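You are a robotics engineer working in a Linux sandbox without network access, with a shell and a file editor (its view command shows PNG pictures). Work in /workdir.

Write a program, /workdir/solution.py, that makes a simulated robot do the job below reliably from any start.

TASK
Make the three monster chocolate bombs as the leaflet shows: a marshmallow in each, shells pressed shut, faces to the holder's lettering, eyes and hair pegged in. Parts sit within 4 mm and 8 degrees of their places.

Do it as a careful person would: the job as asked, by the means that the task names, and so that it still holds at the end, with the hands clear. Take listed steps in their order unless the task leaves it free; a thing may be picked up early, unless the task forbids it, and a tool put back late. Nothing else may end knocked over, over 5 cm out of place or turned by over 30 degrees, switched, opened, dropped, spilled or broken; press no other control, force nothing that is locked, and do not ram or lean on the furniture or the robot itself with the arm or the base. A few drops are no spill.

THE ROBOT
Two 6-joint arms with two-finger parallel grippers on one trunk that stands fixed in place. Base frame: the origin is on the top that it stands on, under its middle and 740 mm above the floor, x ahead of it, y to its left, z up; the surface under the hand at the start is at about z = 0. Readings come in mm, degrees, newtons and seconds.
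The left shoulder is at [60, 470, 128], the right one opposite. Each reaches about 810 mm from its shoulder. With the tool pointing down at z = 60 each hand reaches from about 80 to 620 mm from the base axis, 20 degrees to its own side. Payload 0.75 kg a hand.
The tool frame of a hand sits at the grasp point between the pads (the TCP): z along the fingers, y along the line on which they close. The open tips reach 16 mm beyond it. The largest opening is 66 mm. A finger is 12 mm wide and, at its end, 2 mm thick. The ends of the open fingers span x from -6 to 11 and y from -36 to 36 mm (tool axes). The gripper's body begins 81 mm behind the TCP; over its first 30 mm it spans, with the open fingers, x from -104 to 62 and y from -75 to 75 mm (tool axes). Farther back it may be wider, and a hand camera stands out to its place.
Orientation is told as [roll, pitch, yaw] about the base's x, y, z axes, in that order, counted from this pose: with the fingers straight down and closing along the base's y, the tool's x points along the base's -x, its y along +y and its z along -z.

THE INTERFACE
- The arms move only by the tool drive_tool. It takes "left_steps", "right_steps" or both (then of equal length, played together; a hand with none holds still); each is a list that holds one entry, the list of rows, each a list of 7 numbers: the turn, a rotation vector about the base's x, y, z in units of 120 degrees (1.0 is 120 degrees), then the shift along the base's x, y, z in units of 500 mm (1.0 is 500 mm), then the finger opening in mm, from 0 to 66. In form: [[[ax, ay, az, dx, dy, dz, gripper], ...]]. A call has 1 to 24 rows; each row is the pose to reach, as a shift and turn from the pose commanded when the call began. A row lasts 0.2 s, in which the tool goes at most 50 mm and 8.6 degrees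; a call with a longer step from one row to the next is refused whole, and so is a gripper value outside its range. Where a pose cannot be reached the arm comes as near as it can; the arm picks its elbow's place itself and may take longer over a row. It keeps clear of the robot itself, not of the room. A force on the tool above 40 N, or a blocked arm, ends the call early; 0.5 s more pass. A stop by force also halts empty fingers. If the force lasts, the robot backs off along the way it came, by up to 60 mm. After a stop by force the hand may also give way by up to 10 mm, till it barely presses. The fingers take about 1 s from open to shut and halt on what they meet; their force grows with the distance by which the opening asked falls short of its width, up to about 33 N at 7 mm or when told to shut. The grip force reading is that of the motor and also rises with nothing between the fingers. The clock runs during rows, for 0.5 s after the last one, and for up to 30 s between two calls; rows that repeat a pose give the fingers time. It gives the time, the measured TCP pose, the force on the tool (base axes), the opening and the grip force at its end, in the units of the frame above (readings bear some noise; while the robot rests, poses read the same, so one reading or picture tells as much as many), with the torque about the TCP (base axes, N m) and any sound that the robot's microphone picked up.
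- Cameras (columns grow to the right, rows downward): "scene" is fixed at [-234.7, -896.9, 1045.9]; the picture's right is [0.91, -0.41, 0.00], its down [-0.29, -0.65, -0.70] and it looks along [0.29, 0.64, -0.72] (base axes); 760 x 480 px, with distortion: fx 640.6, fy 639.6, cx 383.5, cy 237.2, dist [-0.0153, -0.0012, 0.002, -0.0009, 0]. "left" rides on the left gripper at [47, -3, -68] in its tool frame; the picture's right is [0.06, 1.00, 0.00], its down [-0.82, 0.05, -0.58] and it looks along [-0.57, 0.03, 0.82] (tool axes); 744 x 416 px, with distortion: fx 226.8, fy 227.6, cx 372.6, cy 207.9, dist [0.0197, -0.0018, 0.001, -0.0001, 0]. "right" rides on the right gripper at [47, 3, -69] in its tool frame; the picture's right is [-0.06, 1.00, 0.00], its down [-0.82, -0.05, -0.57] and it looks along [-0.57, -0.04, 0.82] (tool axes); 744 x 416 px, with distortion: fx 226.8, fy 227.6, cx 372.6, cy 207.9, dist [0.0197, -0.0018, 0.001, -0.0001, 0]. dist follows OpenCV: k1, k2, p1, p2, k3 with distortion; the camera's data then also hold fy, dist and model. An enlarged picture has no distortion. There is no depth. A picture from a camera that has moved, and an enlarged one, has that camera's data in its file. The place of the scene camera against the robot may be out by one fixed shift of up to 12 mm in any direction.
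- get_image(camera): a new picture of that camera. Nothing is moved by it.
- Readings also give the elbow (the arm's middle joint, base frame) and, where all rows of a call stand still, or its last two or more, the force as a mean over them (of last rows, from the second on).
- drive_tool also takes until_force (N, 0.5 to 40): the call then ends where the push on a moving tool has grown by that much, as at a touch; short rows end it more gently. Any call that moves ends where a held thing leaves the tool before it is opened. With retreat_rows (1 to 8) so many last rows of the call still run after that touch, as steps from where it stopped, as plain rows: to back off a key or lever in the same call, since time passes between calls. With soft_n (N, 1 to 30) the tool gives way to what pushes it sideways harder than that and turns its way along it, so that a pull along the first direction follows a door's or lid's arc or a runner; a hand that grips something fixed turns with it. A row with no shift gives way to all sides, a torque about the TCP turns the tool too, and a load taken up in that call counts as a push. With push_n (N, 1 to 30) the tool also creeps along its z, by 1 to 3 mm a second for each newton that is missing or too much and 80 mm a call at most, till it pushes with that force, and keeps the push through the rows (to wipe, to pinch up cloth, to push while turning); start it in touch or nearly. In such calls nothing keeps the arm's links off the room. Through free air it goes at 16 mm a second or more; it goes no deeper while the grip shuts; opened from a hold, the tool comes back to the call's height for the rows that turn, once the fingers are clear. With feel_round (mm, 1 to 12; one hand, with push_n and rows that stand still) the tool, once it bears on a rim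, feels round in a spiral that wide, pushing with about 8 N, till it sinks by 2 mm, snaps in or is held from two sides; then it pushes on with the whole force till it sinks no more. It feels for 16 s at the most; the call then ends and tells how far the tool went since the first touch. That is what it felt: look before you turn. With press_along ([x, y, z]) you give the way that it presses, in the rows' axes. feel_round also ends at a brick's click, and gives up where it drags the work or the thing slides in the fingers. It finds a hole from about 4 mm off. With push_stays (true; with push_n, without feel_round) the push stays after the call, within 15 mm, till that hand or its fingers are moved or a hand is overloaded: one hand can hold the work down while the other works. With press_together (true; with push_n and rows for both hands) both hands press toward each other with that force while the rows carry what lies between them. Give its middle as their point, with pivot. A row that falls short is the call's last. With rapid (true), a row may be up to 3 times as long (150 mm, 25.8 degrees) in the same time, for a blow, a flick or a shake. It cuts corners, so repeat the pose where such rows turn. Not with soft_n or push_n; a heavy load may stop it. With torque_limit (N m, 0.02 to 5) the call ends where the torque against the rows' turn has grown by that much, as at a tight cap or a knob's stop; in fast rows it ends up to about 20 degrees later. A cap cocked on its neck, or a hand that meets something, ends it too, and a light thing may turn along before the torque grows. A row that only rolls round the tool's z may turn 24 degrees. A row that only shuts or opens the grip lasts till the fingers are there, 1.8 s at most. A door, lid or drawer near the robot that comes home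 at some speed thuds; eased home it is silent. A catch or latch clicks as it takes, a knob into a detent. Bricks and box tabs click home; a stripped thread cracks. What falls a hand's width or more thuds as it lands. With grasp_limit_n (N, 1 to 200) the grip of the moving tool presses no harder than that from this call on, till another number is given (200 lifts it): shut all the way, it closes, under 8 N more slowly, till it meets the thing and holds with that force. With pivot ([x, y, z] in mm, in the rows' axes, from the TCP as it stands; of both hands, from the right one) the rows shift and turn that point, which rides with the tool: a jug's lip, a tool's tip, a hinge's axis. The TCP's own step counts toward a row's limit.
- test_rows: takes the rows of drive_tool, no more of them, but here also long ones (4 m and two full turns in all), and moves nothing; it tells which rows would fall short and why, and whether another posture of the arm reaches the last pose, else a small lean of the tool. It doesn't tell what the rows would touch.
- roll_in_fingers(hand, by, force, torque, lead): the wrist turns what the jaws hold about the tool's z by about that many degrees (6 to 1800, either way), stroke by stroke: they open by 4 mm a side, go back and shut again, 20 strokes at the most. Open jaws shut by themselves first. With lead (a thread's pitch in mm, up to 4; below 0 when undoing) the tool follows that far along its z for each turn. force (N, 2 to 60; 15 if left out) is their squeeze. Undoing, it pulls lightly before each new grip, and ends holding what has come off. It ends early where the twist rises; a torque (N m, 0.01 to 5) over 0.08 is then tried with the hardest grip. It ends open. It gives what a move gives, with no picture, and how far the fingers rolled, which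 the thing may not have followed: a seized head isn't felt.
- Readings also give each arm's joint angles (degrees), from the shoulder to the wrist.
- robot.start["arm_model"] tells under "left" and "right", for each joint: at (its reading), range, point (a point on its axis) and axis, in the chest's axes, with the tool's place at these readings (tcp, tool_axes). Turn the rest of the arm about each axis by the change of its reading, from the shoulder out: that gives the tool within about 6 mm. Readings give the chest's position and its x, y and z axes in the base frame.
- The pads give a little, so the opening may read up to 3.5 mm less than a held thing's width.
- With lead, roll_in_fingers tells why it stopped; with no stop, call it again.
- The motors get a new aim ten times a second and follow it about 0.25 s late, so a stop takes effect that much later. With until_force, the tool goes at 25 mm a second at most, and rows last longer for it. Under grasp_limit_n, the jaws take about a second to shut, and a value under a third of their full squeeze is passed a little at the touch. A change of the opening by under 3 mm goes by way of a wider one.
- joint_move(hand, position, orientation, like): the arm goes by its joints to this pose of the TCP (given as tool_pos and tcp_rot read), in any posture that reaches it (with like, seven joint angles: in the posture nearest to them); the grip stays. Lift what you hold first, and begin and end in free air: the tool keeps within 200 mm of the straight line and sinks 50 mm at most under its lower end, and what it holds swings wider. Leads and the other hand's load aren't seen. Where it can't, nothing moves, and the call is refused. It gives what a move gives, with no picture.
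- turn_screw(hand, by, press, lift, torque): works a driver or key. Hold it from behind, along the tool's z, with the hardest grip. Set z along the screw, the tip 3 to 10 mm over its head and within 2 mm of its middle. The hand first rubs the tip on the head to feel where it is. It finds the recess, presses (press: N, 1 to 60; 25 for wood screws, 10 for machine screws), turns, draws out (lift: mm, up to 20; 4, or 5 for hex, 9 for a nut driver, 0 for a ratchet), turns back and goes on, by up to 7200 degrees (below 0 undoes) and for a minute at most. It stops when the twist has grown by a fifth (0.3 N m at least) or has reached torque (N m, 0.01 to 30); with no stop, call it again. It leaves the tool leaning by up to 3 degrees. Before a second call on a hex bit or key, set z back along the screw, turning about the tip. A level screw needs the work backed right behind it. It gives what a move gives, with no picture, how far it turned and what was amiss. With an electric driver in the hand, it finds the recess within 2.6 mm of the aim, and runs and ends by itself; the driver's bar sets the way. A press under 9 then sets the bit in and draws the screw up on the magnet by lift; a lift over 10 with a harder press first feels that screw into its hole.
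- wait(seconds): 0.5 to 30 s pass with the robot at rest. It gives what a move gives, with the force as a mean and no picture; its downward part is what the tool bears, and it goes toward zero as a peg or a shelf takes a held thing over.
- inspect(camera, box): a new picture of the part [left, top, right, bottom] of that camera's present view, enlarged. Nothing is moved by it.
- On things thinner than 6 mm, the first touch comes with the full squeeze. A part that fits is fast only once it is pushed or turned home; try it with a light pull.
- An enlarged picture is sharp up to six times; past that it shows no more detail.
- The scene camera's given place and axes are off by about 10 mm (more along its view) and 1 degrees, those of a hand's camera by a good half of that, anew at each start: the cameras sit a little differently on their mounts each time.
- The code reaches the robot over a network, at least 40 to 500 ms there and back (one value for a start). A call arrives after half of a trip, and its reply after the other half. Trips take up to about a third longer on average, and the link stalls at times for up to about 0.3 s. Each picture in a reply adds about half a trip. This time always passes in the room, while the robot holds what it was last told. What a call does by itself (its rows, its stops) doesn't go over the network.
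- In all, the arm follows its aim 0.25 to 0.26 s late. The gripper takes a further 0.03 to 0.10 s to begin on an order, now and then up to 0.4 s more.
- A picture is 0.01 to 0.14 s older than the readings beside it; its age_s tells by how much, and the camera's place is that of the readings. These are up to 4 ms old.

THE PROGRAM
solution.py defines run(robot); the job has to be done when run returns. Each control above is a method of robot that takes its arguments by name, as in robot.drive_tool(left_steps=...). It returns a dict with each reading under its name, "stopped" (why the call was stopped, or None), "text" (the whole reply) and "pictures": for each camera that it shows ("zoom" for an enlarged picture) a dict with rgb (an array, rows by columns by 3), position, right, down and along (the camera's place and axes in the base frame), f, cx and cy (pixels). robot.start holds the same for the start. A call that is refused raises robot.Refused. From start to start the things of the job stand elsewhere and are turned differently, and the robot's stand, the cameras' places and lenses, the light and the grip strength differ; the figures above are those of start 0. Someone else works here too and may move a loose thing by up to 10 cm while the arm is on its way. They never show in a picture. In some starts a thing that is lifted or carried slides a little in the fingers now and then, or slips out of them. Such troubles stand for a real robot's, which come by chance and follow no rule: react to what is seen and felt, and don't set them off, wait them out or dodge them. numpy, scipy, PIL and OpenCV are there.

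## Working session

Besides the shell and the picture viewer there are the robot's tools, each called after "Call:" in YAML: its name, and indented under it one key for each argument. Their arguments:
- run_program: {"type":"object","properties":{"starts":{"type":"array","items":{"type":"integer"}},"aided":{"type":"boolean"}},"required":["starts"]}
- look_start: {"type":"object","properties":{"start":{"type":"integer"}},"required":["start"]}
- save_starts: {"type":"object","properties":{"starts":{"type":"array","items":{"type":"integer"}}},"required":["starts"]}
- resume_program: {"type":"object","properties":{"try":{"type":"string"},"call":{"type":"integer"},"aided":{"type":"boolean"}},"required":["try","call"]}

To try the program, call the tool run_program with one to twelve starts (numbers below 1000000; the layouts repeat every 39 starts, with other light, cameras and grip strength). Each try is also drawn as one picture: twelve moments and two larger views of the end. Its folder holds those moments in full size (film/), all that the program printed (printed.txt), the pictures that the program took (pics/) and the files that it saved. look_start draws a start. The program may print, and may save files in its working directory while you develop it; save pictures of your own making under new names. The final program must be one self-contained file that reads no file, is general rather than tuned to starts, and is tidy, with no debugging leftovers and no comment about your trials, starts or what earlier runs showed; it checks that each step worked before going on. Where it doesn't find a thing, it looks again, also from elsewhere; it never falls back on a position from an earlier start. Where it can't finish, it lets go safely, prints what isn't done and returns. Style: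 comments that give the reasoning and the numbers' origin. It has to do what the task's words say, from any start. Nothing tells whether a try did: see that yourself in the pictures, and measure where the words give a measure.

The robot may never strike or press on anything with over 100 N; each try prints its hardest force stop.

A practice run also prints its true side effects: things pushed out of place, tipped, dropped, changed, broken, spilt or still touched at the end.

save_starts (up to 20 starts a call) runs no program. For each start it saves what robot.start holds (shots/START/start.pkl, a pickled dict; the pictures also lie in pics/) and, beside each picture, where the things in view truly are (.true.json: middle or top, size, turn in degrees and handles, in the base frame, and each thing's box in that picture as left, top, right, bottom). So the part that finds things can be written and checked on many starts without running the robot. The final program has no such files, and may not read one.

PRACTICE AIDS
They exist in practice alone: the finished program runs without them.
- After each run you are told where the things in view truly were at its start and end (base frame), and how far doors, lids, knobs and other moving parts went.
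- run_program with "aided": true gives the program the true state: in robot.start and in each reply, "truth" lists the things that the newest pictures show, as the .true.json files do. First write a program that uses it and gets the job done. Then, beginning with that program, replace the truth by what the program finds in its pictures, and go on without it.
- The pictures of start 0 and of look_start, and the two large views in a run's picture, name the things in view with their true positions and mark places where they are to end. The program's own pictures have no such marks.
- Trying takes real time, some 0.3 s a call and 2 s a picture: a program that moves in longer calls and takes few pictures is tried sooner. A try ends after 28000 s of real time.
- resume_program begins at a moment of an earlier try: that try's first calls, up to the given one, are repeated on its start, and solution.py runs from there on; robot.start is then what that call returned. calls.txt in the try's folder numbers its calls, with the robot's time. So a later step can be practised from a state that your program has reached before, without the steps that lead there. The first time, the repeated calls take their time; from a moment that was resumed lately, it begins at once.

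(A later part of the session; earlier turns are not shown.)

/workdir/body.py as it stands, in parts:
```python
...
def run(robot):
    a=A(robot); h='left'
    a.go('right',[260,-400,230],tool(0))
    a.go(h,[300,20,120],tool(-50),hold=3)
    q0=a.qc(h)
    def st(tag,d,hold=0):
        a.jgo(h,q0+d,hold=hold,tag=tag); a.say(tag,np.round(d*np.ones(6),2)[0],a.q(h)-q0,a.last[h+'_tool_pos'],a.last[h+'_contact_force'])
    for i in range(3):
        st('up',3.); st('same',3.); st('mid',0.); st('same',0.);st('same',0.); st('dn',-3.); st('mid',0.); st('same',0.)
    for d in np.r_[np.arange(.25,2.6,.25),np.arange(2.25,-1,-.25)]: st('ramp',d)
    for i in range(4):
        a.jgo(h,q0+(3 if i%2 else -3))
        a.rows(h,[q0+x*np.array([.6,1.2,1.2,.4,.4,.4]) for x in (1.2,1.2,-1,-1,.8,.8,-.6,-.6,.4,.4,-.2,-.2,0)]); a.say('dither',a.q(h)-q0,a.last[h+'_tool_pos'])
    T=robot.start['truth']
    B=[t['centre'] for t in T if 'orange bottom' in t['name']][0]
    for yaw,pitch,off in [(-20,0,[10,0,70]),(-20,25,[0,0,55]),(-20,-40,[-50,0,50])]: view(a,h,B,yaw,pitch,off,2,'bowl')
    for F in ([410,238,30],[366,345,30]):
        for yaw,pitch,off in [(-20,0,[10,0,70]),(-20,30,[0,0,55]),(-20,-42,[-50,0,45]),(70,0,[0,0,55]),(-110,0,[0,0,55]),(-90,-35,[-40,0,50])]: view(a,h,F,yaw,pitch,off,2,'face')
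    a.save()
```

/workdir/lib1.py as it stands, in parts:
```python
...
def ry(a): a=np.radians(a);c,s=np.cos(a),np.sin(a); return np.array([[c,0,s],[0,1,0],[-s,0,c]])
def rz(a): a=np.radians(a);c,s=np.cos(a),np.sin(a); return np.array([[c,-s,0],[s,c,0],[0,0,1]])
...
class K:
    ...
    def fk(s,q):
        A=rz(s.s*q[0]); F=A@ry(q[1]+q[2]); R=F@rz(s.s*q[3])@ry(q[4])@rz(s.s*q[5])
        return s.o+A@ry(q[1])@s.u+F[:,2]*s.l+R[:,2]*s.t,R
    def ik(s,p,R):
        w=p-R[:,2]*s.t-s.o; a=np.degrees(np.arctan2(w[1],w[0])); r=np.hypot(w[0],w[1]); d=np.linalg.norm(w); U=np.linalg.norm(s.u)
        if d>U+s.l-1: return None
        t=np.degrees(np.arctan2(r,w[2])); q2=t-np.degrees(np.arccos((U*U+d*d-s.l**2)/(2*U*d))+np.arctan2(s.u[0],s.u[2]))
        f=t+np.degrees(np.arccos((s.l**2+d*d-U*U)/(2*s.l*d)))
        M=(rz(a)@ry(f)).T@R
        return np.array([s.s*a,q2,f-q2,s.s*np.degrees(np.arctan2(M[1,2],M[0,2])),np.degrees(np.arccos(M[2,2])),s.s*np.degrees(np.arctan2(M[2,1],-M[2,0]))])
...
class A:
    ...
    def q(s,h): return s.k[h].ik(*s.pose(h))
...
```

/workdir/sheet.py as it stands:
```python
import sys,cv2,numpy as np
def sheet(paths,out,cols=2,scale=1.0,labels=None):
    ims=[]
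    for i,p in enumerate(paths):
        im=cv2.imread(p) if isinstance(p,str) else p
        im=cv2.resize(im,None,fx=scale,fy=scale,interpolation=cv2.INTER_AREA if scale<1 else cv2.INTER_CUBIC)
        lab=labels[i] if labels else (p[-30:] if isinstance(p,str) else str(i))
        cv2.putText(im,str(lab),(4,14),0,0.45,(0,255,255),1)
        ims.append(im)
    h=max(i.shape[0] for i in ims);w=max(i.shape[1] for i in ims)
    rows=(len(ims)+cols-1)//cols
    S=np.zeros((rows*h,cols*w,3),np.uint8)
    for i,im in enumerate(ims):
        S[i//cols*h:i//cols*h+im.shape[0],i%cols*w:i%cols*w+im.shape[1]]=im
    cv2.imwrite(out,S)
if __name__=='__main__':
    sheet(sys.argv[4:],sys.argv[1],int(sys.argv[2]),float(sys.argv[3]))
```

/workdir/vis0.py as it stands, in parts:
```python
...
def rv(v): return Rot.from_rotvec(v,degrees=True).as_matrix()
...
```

View /workdir/v/s1.png

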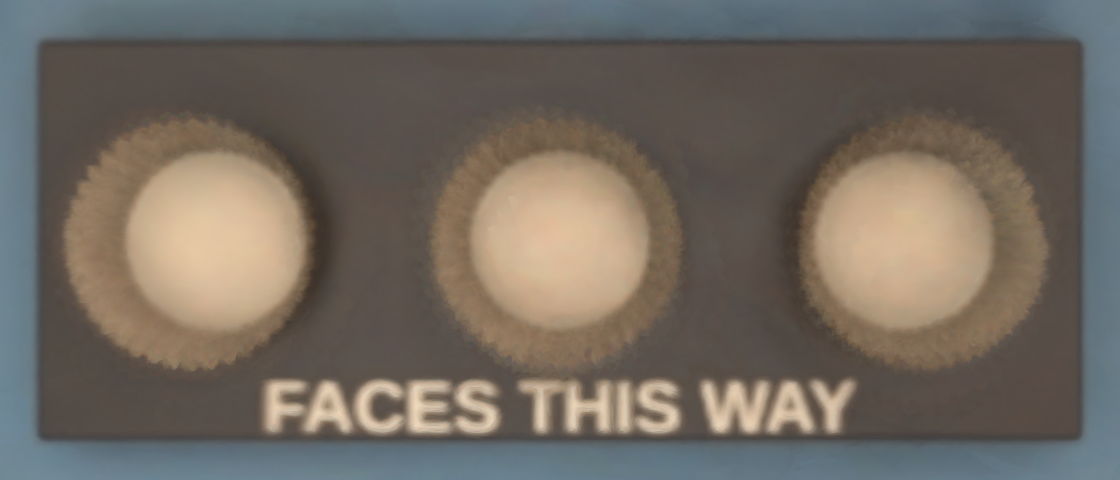

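```bash
cd /workdir; cat > t6.py <<'E'
import pickle,numpy as np,sys
from vis0 import *
def chain(h,q):
    k=K(h);s=k.s; A=rz(s*q[0]);U=A@ry(q[1]);F=A@ry(q[1]+q[2]);W=F@rz(s*q[3]);R=W@ry(q[4])@rz(s*q[5])
    el=k.o+U@k.u; wr=el+F[:,2]*300; tcp=wr+R[:,2]*199.85
    P=np.array([k.o,k.o,el,wr,wr,wr]);Ax=np.array([[0,0,s],A[:,1],A[:,1],s*F[:,2],W[:,1],s*R[:,2]])
    ms=[(.8,k.o+U@k.u*.7,2),(.85,el+F[:,2]*170,3),(.9,wr+R[:,2]*75+R[:,0]*-15,6)]
    return np.array([sum(np.cross(c-P[j],[0,0,-9.81*m])@Ax[j] for m,c,last in ms if j<last)/1000 for j in range(6)]),np.c_[np.cross(Ax,tcp-P)/1000,Ax]
for run in ['007_start36','007_start5']:
    L=pickle.load(open(f'runs/{run}/log.pkl','rb'))
    for h in ('left','right'):
        k=K(h);E=[e for e in L if h+'_steps' in e['kw']]
        tau=np.array([chain(h,e['q'][h])[1]@np.r_[e['r'][h+'_contact_force'],e['r'][h+'_ft_torque']] for e in E])
        lag=np.array([e['qc'][h]-e['q'][h] for e in E]); fr=np.array([e['tag']=='fric' for e in E]); idx=np.nonzero(fr)[0]
        for I in (idx[:25],idx[25:]):
            print(run,h,'Nm/rad',np.array([np.polyfit(lag[I,j],-tau[I,j],1)[0]*57.3 for j in range(6)]).round(),'corr',np.array([np.corrcoef(lag[I,j],-tau[I,j])[0,1] for j in range(6)]),'tau sd',tau[I].std(0))
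        # sag + friction + constant command offset
        use=[i for i in range(1,len(E)) if len(E[i]['kw'][h+'_steps'][0])<24 and len(E[i]['kw'][h+'_steps'][0])>0]
        G=np.array([chain(h,e['q'][h])[0] for e in E])
        def res(x):
            r=[]
            for i in use:
                e=E[i]; p,R=k.fk(e['qc'][h]); qc=k.ik(p+x[:3],R@rv(x[3:6]))
                if qc is None: qc=e['qc'][h]
                q0=E[i-1]['q'][h]; mid=qc+x[6:12]*G[i]; w=x[12:18]+x[18:24]*abs(G[i])
                r.append(np.clip(q0,mid-w,mid+w)-e['q'][h])
            return np.r_[np.ravel(r),x[6:12]*.3,x[18:24]*.5]
        s=least_squares(res,np.r_[np.zeros(12),.2,.7,.5,.2,.2,.2,np.zeros(6)],loss='soft_l1',f_scale=.2)
        print('   off',s.x[:6],'sag',s.x[6:12],'w',s.x[12:18],'wl',s.x[18:24],'sd',1.48*np.median(abs(s.fun[:-12].reshape(-1,6)),0))
print(G[idx[0]],G[idx[-1]])
E
python3 t6.py
```

```text
007_start36 left Nm/rad [ 6.  2. 82.  7. 11.  7.] corr [0.07 0.03 0.55 0.16 0.05 0.74] tau sd [0.43 0.89 1.48 0.17 1.23 0.05]
007_start36 left Nm/rad [ 10.  20. 130.  -2.  41.   3.] corr [ 0.43  0.38  0.89 -0.05  0.23  0.47] tau sd [0.21 0.4  1.07 0.16 0.51 0.05]
   off [-0.8   0.63  6.19  0.81 -0.93 -0.05] sag [-0.    0.15  0.13  0.95  0.83 -0.02] w [ 0.33  0.3  -0.9   0.13  0.14  0.34] wl [ 0.    0.05  0.33  0.28 -0.03 -0.02] sd [0.18 0.2  0.28 0.16 0.21 0.21]
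007_start36 right Nm/rad [-9. 12. 11.  9. -3.  8.] corr [-0.1   0.24  0.13  0.27 -0.02  0.75] tau sd [0.33 0.87 1.37 0.12 1.16 0.06]
007_start36 right Nm/rad [ 13.  17. 123.   4.  29.   4.] corr [0.49 0.38 0.85 0.1  0.3  0.64] tau sd [0.16 0.37 1.   0.17 0.47 0.06]
   off [-0.81 -1.32 10.35 -1.28 -0.77  0.02] sag [-0.    0.15  0.13  0.74  0.5  -0.01] w [ 0.26  0.15 -0.82  0.14  0.1   0.39] wl [ 0.    0.09  0.32  0.    0.37 -0.01] sd [0.18 0.25 0.33 0.11 0.24 0.18]
007_start5 left Nm/rad [21.  9. 21. 11.  4.  9.] corr [0.3  0.13 0.28 0.29 0.04 0.7 ] tau sd [0.23 1.   1.48 0.1  1.22 0.06]
007_start5 left Nm/rad [  9.  20.  80.  12. -17.   5.] corr [ 0.38  0.45  0.84  0.35 -0.18  0.53] tau sd [0.14 0.38 0.96 0.12 0.46 0.06]
   off [ 0.11  0.65 11.95  1.21 -0.88  0.03] sag [ 0.    0.12  0.16  0.88  0.43 -0.08] w [0.19 0.53 0.32 0.11 0.11 0.28] wl [ 0.    0.02  0.07  0.03  0.07 -0.  ] sd [0.19 0.18 0.41 0.12 0.37 0.18]
007_start5 right Nm/rad [14.  9.  7. 10. 41.  9.] corr [0.36 0.13 0.06 0.32 0.3  0.89] tau sd [0.25 0.87 1.49 0.1  1.32 0.05]
007_start5 right Nm/rad [ 18.  12.  78.  17. -17.   4.] corr [ 0.76  0.24  0.85  0.27 -0.2   0.46] tau sd [0.17 0.29 0.82 0.16 0.39 0.06]
   off [-0.25 -1.    5.16 -0.5  -0.8  -0.06] sag [0.   0.14 0.12 0.41 0.77 0.02] w [0.33 0.16 0.54 0.11 0.19 0.33] wl [ 0.    0.07 -0.01  0.34  0.23  0.02] sd [0.17 0.15 0.23 0.13 0.29 0.15]
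[0.   9.73 4.14 0.07 0.1  0.  ] [0.   2.81 4.07 0.01 0.14 0.  ]
```

```bash
cd /workdir; python3 - <<'E'
s=open('body.py').read()
i=s.index("    for i in range(3):"); j=s.index("    for i in range(4):")
s=s[:i]+s[j:]
s=s.replace("(3 if i%2 else -3)","(1.5 if i%2 else -1.5)").replace("range(4)","range(8)")
open('body.py','w').write(s)
E
cat lib1.py body.py > solution.py
```

```text
(no output)
```

Call:
run_program:
  starts: [9]
  aided: true

```text
start 9: the program crashed; ended at 6 s after 4 calls; force stops 0; side effects: none; picture: runs/009_start9/film.png
truly, at the start (base frame, mm): case holder middle [272.0, 20.0, 26.0], turned 95.0 degrees; green bottom shell middle [249.0, 315.0, 24.0], turned -60.0 degrees; large marshmallow middle [360.0, -325.0, 22.0], turned -61.0 degrees; pegged candy eye middle [173.0, -131.0, 21.0], turned 64.0 degrees; pegged candy eye middle [169.0, -70.0, 21.0], turned -70.0 degrees; hair tuft middle [343.0, -150.0, 24.0], turned 5.0 degrees; orange bottom shell middle [387.0, 137.0, 24.0], turned -91.0 degrees; large marshmallow middle [437.0, -316.0, 22.0], turned 72.0 degrees; pegged candy eye middle [199.0, -371.0, 21.0], turned -89.0 degrees; pegged candy eye middle [113.0, 102.0, 9.0], turned 47.0 degrees; hair tuft middle [120.0, -5.0, 12.0], turned 8.0 degrees; purple bottom shell middle [106.0, 255.0, 12.0], turned -2.0 degrees; large marshmallow middle [448.0, -108.0, 22.0], turned -168.0 degrees; pegged candy eye middle [369.0, 45.0, 21.0], turned -159.0 degrees; pegged candy eye middle [176.0, -229.0, 21.0], turned 54.0 degrees; hair tuft middle [380.0, -90.0, 24.0], turned -97.0 degrees
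truly, at the end (base frame, mm): case holder middle [272.0, 20.0, 26.0], turned 95.0 degrees; green bottom shell middle [249.0, 315.0, 24.0], turned -60.0 degrees; large marshmallow middle [360.0, -325.0, 22.0], turned -61.0 degrees; pegged candy eye middle [173.0, -131.0, 21.0], turned 64.0 degrees; pegged candy eye middle [169.0, -70.0, 21.0], turned -70.0 degrees; hair tuft middle [343.0, -150.0, 24.0], turned 5.0 degrees; orange bottom shell middle [387.0, 137.0, 24.0], turned -91.0 degrees; large marshmallow middle [437.0, -316.0, 22.0], turned 72.0 degrees; pegged candy eye middle [199.0, -371.0, 21.0], turned -89.0 degrees; pegged candy eye middle [113.0, 102.0, 9.0], turned 47.0 degrees; hair tuft middle [120.0, -5.0, 12.0], turned 8.0 degrees; purple bottom shell middle [106.0, 255.0, 12.0], turned -2.0 degrees; large marshmallow middle [448.0, -108.0, 22.0], turned -168.0 degrees; pegged candy eye middle [369.0, 45.0, 21.0], turned -159.0 degrees; pegged candy eye middle [176.0, -229.0, 21.0], turned 54.0 degrees; hair tuft middle [380.0, -90.0, 24.0], turned -97.0 degrees
Traceback (most recent call last):
  File "solution.py", line 84, in run
    a.rows(h,[q0+x*np.array([.6,1.2,1.2,.4,.4,.4]) for x in (1.2,1.2,-1,-1,.8,.8,-.6,-.6,.4,.4,-.2,-.2,0)]); a.say('dither',a.q(h)-q0,a.last[h+'_tool_pos'])
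    ~~~~~~^^^^^^^^^^^^^^^^^^^^^^^^^^^^^^^^^^^^^^^^^^^^^^^^^^^^^^^^^^^^^^^^^^^^^^^^^^^^^^^^^^^^^^^^^^^^^^^^^
  File "solution.py", line 46, in rows
    r=s.call('drive_tool',**{h+'_steps':[rows]},**k)
  File "solution.py", line 34, in call
    t=time.time(); r=getattr(s.r,name)(**k); s.n+=1
                     ~~~~~~~~~~~~~~~~~^^^^^
Refused: row 1 steps farther than a row can; nothing moved
```

```bash
cd /workdir; d=$(ls -d runs/*|tail -1); echo $d; cat $d/notes.txt; python3 sheet.py v/s1.png 3 0.85 $d/pics/*zoom.png
```

```text
runs/009_start9[ WARN:0@0.005] global loadsave.cpp:275 findDecoder imread_('runs/009_start9/pics/*zoom.png'): can't open/read file: check file path/integrity
Traceback (most recent call last):
  File "/workdir/sheet.py", line 17, in <module>
    sheet(sys.argv[4:],sys.argv[1],int(sys.argv[2]),float(sys.argv[3]))
    ~~~~~^^^^^^^^^^^^^^^^^^^^^^^^^^^^^^^^^^^^^^^^^^^^^^^^^^^^^^^^^^^^^^
  File "/workdir/sheet.py", line 6, in sheet
    im=cv2.resize(im,None,fx=scale,fy=scale,interpolation=cv2.INTER_AREA if scale<1 else cv2.INTER_CUBIC)
cv2.error: OpenCV(4.12.0) /io/opencv/modules/imgproc/src/resize.cpp:4208: error: (-215:Assertion failed) !ssize.empty() in function 'resize'
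```

View /workdir/v/s1.png

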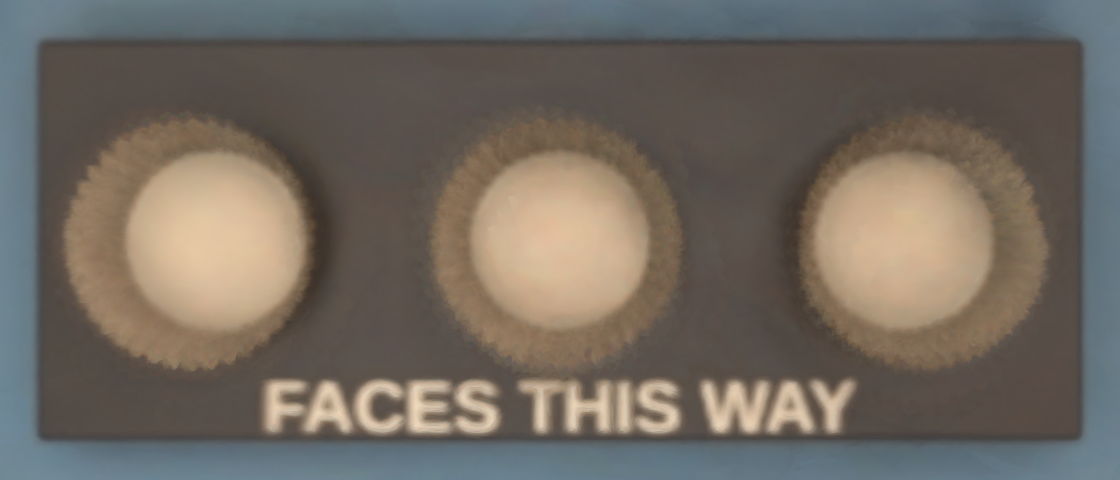

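```bash
cd /workdir; ls; cat lib1.py; cat body.py; cat vis0.py
```

```text
body.py
fing.py
hold.py
hold2.py
hold3.py
kin.py
lib0.py
lib1.py
pics
runs
sheet.py
shots
show.py
solution.py
start0
stats.py
t1.py
t2.py
t3.py
t4.py
t5.py
t6.py
v
vis0.py
import numpy as np, cv2, time, pickle, os
from scipy.spatial.transform import Rotation as Rot
np.set_printoptions(precision=2,suppress=True,linewidth=200)
R0=np.diag([-1.,1,-1])
def rpy(r): return Rot.from_euler('xyz',r,degrees=True).as_matrix()@R0
def rx(a): a=np.radians(a);c,s=np.cos(a),np.sin(a); return np.array([[1,0,0],[0,c,-s],[0,s,c]])
def ry(a): a=np.radians(a);c,s=np.cos(a),np.sin(a); return np.array([[c,0,s],[0,1,0],[-s,0,c]])
def rz(a): a=np.radians(a);c,s=np.cos(a),np.sin(a); return np.array([[c,-s,0],[s,c,0],[0,0,1]])
def tool(yaw,pitch=0): return rz(yaw)@ry(pitch)@R0
class K:
    def __init__(s,h):
        s.s=-1 if h=='left' else 1; s.o=np.array([60,-470*s.s,128.]); s.u=np.array([59.5,0,300]); s.l=300; s.t=199.85
    def fk(s,q):
        A=rz(s.s*q[0]); F=A@ry(q[1]+q[2]); R=F@rz(s.s*q[3])@ry(q[4])@rz(s.s*q[5])
        return s.o+A@ry(q[1])@s.u+F[:,2]*s.l+R[:,2]*s.t,R
    def ik(s,p,R):
        w=p-R[:,2]*s.t-s.o; a=np.degrees(np.arctan2(w[1],w[0])); r=np.hypot(w[0],w[1]); d=np.linalg.norm(w); U=np.linalg.norm(s.u)
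        if d>U+s.l-1: return None
        t=np.degrees(np.arctan2(r,w[2])); q2=t-np.degrees(np.arccos((U*U+d*d-s.l**2)/(2*U*d))+np.arctan2(s.u[0],s.u[2]))
        f=t+np.degrees(np.arccos((s.l**2+d*d-U*U)/(2*s.l*d)))
        M=(rz(a)@ry(f)).T@R
        return np.array([s.s*a,q2,f-q2,s.s*np.degrees(np.arctan2(M[1,2],M[0,2])),np.degrees(np.arccos(M[2,2])),s.s*np.degrees(np.arctan2(M[2,1],-M[2,0]))])
    def ok(s,q): return q is not None and -100<q[1]<68 and 18<q[2]<170 and abs(q[3])<100 and 15<q[4]<122 and abs(q[5])<168
class A:
    def __init__(s,robot):
        s.r=robot; s.last=robot.start; s.g={h:s.last[h+'_finger_gap'] for h in('left','right')}; s.log=[]
        s.g={h:66 if g>60 else 0 for h,g in s.g.items()}
        s.k={h:K(h) for h in s.g}; s.cmd={h:s.pose(h) for h in s.g}; s.n=0; s.f=open('notes.txt','w')
    def say(s,*a): print(*a,file=s.f,flush=True)
    def pose(s,h): return np.array(s.last[h+'_tool_pos'],float),rpy(s.last[h+'_tcp_rot'])
    def q(s,h): return s.k[h].ik(*s.pose(h))
    def qc(s,h): return s.k[h].ik(*s.cmd[h])
    def call(s,name,tag=None,**k):
        t=time.time(); r=getattr(s.r,name)(**k); s.n+=1
        if 'left_tool_pos' in r: s.last=r
        s.dt=time.time()-t
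        s.log.append(dict(name=name,kw=k,tag=tag,dt=s.dt,r={a:b for a,b in r.items() if a!='pictures'},pics=r.get('pictures',{}),q={h:s.q(h) for h in s.g},qc={h:s.qc(h) for h in s.g},gap={h:s.last[h+'_finger_gap'] for h in s.g}))
        return r
    def rows(s,h,Q,g=None,**k):
        if g is not None: s.g[h]=g
        for i in range(0,len(Q),24):
            p0,Rc=s.cmd[h]; rows=[]
            for q in Q[i:i+24]:
                p,R=s.k[h].fk(q); rows.append([float(x) for x in [*Rot.from_matrix(R@Rc.T).as_rotvec(degrees=True)/120,*(p-p0)/500,s.g[h]]])
            s.cmd[h]=(p,R)
            r=s.call('drive_tool',**{h+'_steps':[rows]},**k)
            if r['stopped']: s.say('stopped',r['stopped']); break
        return r
    def jgo(s,h,q,hold=0,**k):
        q0=s.qc(h)
        for n in range(1,80):
            Q=[q0+(q-q0)*i/n for i in range(n+1)]; P=[s.k[h].fk(x) for x in Q]
            if all(np.linalg.norm(a[0]-b[0])<45 and Rot.from_matrix(a[1]@b[1].T).magnitude()<np.radians(8.3) for a,b in zip(P,P[1:])): break
        return s.rows(h,Q[1:]+[q]*hold,**k)
    def go(s,h,p,R,**k): return s.jgo(h,s.k[h].ik(np.array(p,float),R),**k)
    def zoom(s,h,b,tag=None): return s.call('inspect',tag,camera=h,box=[int(x) for x in b])
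    def pic(s,h,tag=None): return s.call('get_image',tag,camera=h)
    def camp(s,h):
        p,R=s.pose(h); sg=1 if h=='left' else -1
        return p+R@np.array([47,-3*sg,-68.3]), R@np.array([[.06*sg,.998,0],[-.816,.049*sg,-.576],[-.575,.035*sg,.817]]).T
    def look(s,h,X,z=4,tag=None):
        c,Rc=s.camp(h); d=Rc.T@(np.array(X)-c); u=372.6+226.8*d[0]/d[2]; v=207.9+226.8*d[1]/d[2]
        w,hh=372/z,208/z; u=np.clip(u,w,744-w); v=np.clip(v,hh,416-hh)
        return s.zoom(h,[u-w,v-hh,u+w,v+hh],tag)
    def save(s): pickle.dump(s.log,open('log.pkl','wb'))
def view(a,h,X,yaw,pitch,off,z,tag):
    R=tool(yaw,pitch); p=np.array(X)+rz(yaw)@off
    q=a.k[h].ik(p,R)
    if not a.k[h].ok(q): a.say('unreach',X,yaw,pitch); return
    p0,Rc=a.pose(h)
    if p0[2]<120:
        a.go(h,[p0[0],p0[1],130],Rc)
    a.go(h,[p[0],p[1],max(p[2],130)],R); a.jgo(h,q,hold=1)
    a.look(h,X,z,tag)
def run(robot):
    a=A(robot); h='left'
    a.go('right',[260,-400,230],tool(0))
    a.go(h,[300,20,120],tool(-50),hold=3)
    q0=a.qc(h)
    def st(tag,d,hold=0):
        a.jgo(h,q0+d,hold=hold,tag=tag); a.say(tag,np.round(d*np.ones(6),2)[0],a.q(h)-q0,a.last[h+'_tool_pos'],a.last[h+'_contact_force'])
    for i in range(8):
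        a.jgo(h,q0+(1.5 if i%2 else -1.5))
        a.rows(h,[q0+x*np.array([.6,1.2,1.2,.4,.4,.4]) for x in (1.2,1.2,-1,-1,.8,.8,-.6,-.6,.4,.4,-.2,-.2,0)]); a.say('dither',a.q(h)-q0,a.last[h+'_tool_pos'])
    T=robot.start['truth']
    B=[t['centre'] for t in T if 'orange bottom' in t['name']][0]
    for yaw,pitch,off in [(-20,0,[10,0,70]),(-20,25,[0,0,55]),(-20,-40,[-50,0,50])]: view(a,h,B,yaw,pitch,off,2,'bowl')
    for F in ([410,238,30],[366,345,30]):
        for yaw,pitch,off in [(-20,0,[10,0,70]),(-20,30,[0,0,55]),(-20,-42,[-50,0,45]),(70,0,[0,0,55]),(-110,0,[0,0,55]),(-90,-35,[-40,0,50])]: view(a,h,F,yaw,pitch,off,2,'face')
    a.save()
import numpy as np, cv2
from scipy.spatial.transform import Rotation as Rot
from scipy.optimize import least_squares
from lib1 import rpy,rx,ry,rz,K,tool
def rv(v): return Rot.from_rotvec(v,degrees=True).as_matrix()
def unit(v): v=np.asarray(v,float); return v/np.linalg.norm(v,axis=-1,keepdims=True)
class View:
    def __init__(s,p):
        rgb=p['rgb']; s.f,s.cx,s.cy=p['f'],p['cx'],p['cy']; s.h,s.w=rgb.shape[:2]
        s.valid=np.ones(rgb.shape[:2],np.uint8)
        if 'dist' in p:
            Km=np.array([[s.f,0,s.cx],[0,p['fy'],s.cy],[0,0,1]]); Kn=Km.copy(); Kn[1,1]=s.f
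            m=cv2.initUndistortRectifyMap(Km,np.array(p['dist']),None,Kn,(s.w,s.h),cv2.CV_32FC1)
            rgb=cv2.remap(rgb,*m,cv2.INTER_LINEAR,borderMode=cv2.BORDER_REPLICATE); s.valid=cv2.remap(s.valid,*m,cv2.INTER_NEAREST)
        s.valid[:2]=s.valid[-2:]=0; s.valid[:,:2]=s.valid[:,-2:]=0
        s.rgb=rgb; s.c=np.array(p['position'],float); s.R=Rot.from_matrix(np.array([p['right'],p['down'],p['along']]).T).as_matrix()
        s.log=np.log(cv2.GaussianBlur(rgb.astype(np.float32),(0,0),.6)+8)
        s.lum=s.log.mean(2); s.blue=s.log[...,2]-s.log[...,0]
    def pix(s,D): return D[...,:2]/np.maximum(D[...,2:],1e-3)*s.f+[s.cx,s.cy]
    def project(s,X): return s.pix((np.asarray(X)-s.c)@s.R)
def sample(img,u): 
    u=np.asarray(u,np.float32); return cv2.remap(img,u[...,0],u[...,1],cv2.INTER_LINEAR,borderMode=cv2.BORDER_REPLICATE)
def edges(img,valid,u,n,half,signed=True):
    t=np.arange(-half-1,half+2)
    P=u[:,None]+t[None,:,None]*n[:,None]; T=n[:,None,::-1]*[1,-1]
    v=(sample(img,P)+sample(img,P+T)+sample(img,P-T))/3
    g=(v[:,2:]-v[:,:-2])/2
    if g.ndim==3: g=np.linalg.norm(g,axis=2)
    elif not signed: g=abs(g)
    ok=cv2.remap(valid,P[...,0].astype(np.float32),P[...,1].astype(np.float32),cv2.INTER_NEAREST)>0
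    g=g*(ok[:,2:]&ok[:,:-2])
    k=np.argmax((g*np.exp(-.5*(t[1:-1]/half)**2))[:,1:-1],1)+1; i=np.arange(len(u))
    a,b,c=g[i,k-1],g[i,k],g[i,k+1]
    d=np.clip((a-c)/np.minimum(2*(a-2*b+c),-1e-9),-.6,.6)
    return t[1:-1][k]+d,b*((b>=a)&(b>=c))*ok[:,half+1]
def draw(v,pts,scale=1,gam=.7):
    im=cv2.resize((255*(v.rgb[:,:,::-1]/255.)**gam).astype(np.uint8),None,fx=scale,fy=scale,interpolation=cv2.INTER_CUBIC)
    for P,col in zip(pts,[(0,255,0),(0,0,255),(255,0,255),(0,255,255),(255,255,0)]*9):
        for p in np.reshape(P,(-1,2)):
            if abs(p).max()<5000: cv2.circle(im,tuple(((p+.5)*scale*16-8).astype(int)),12,col,-1,cv2.LINE_AA,4)
    return im
```

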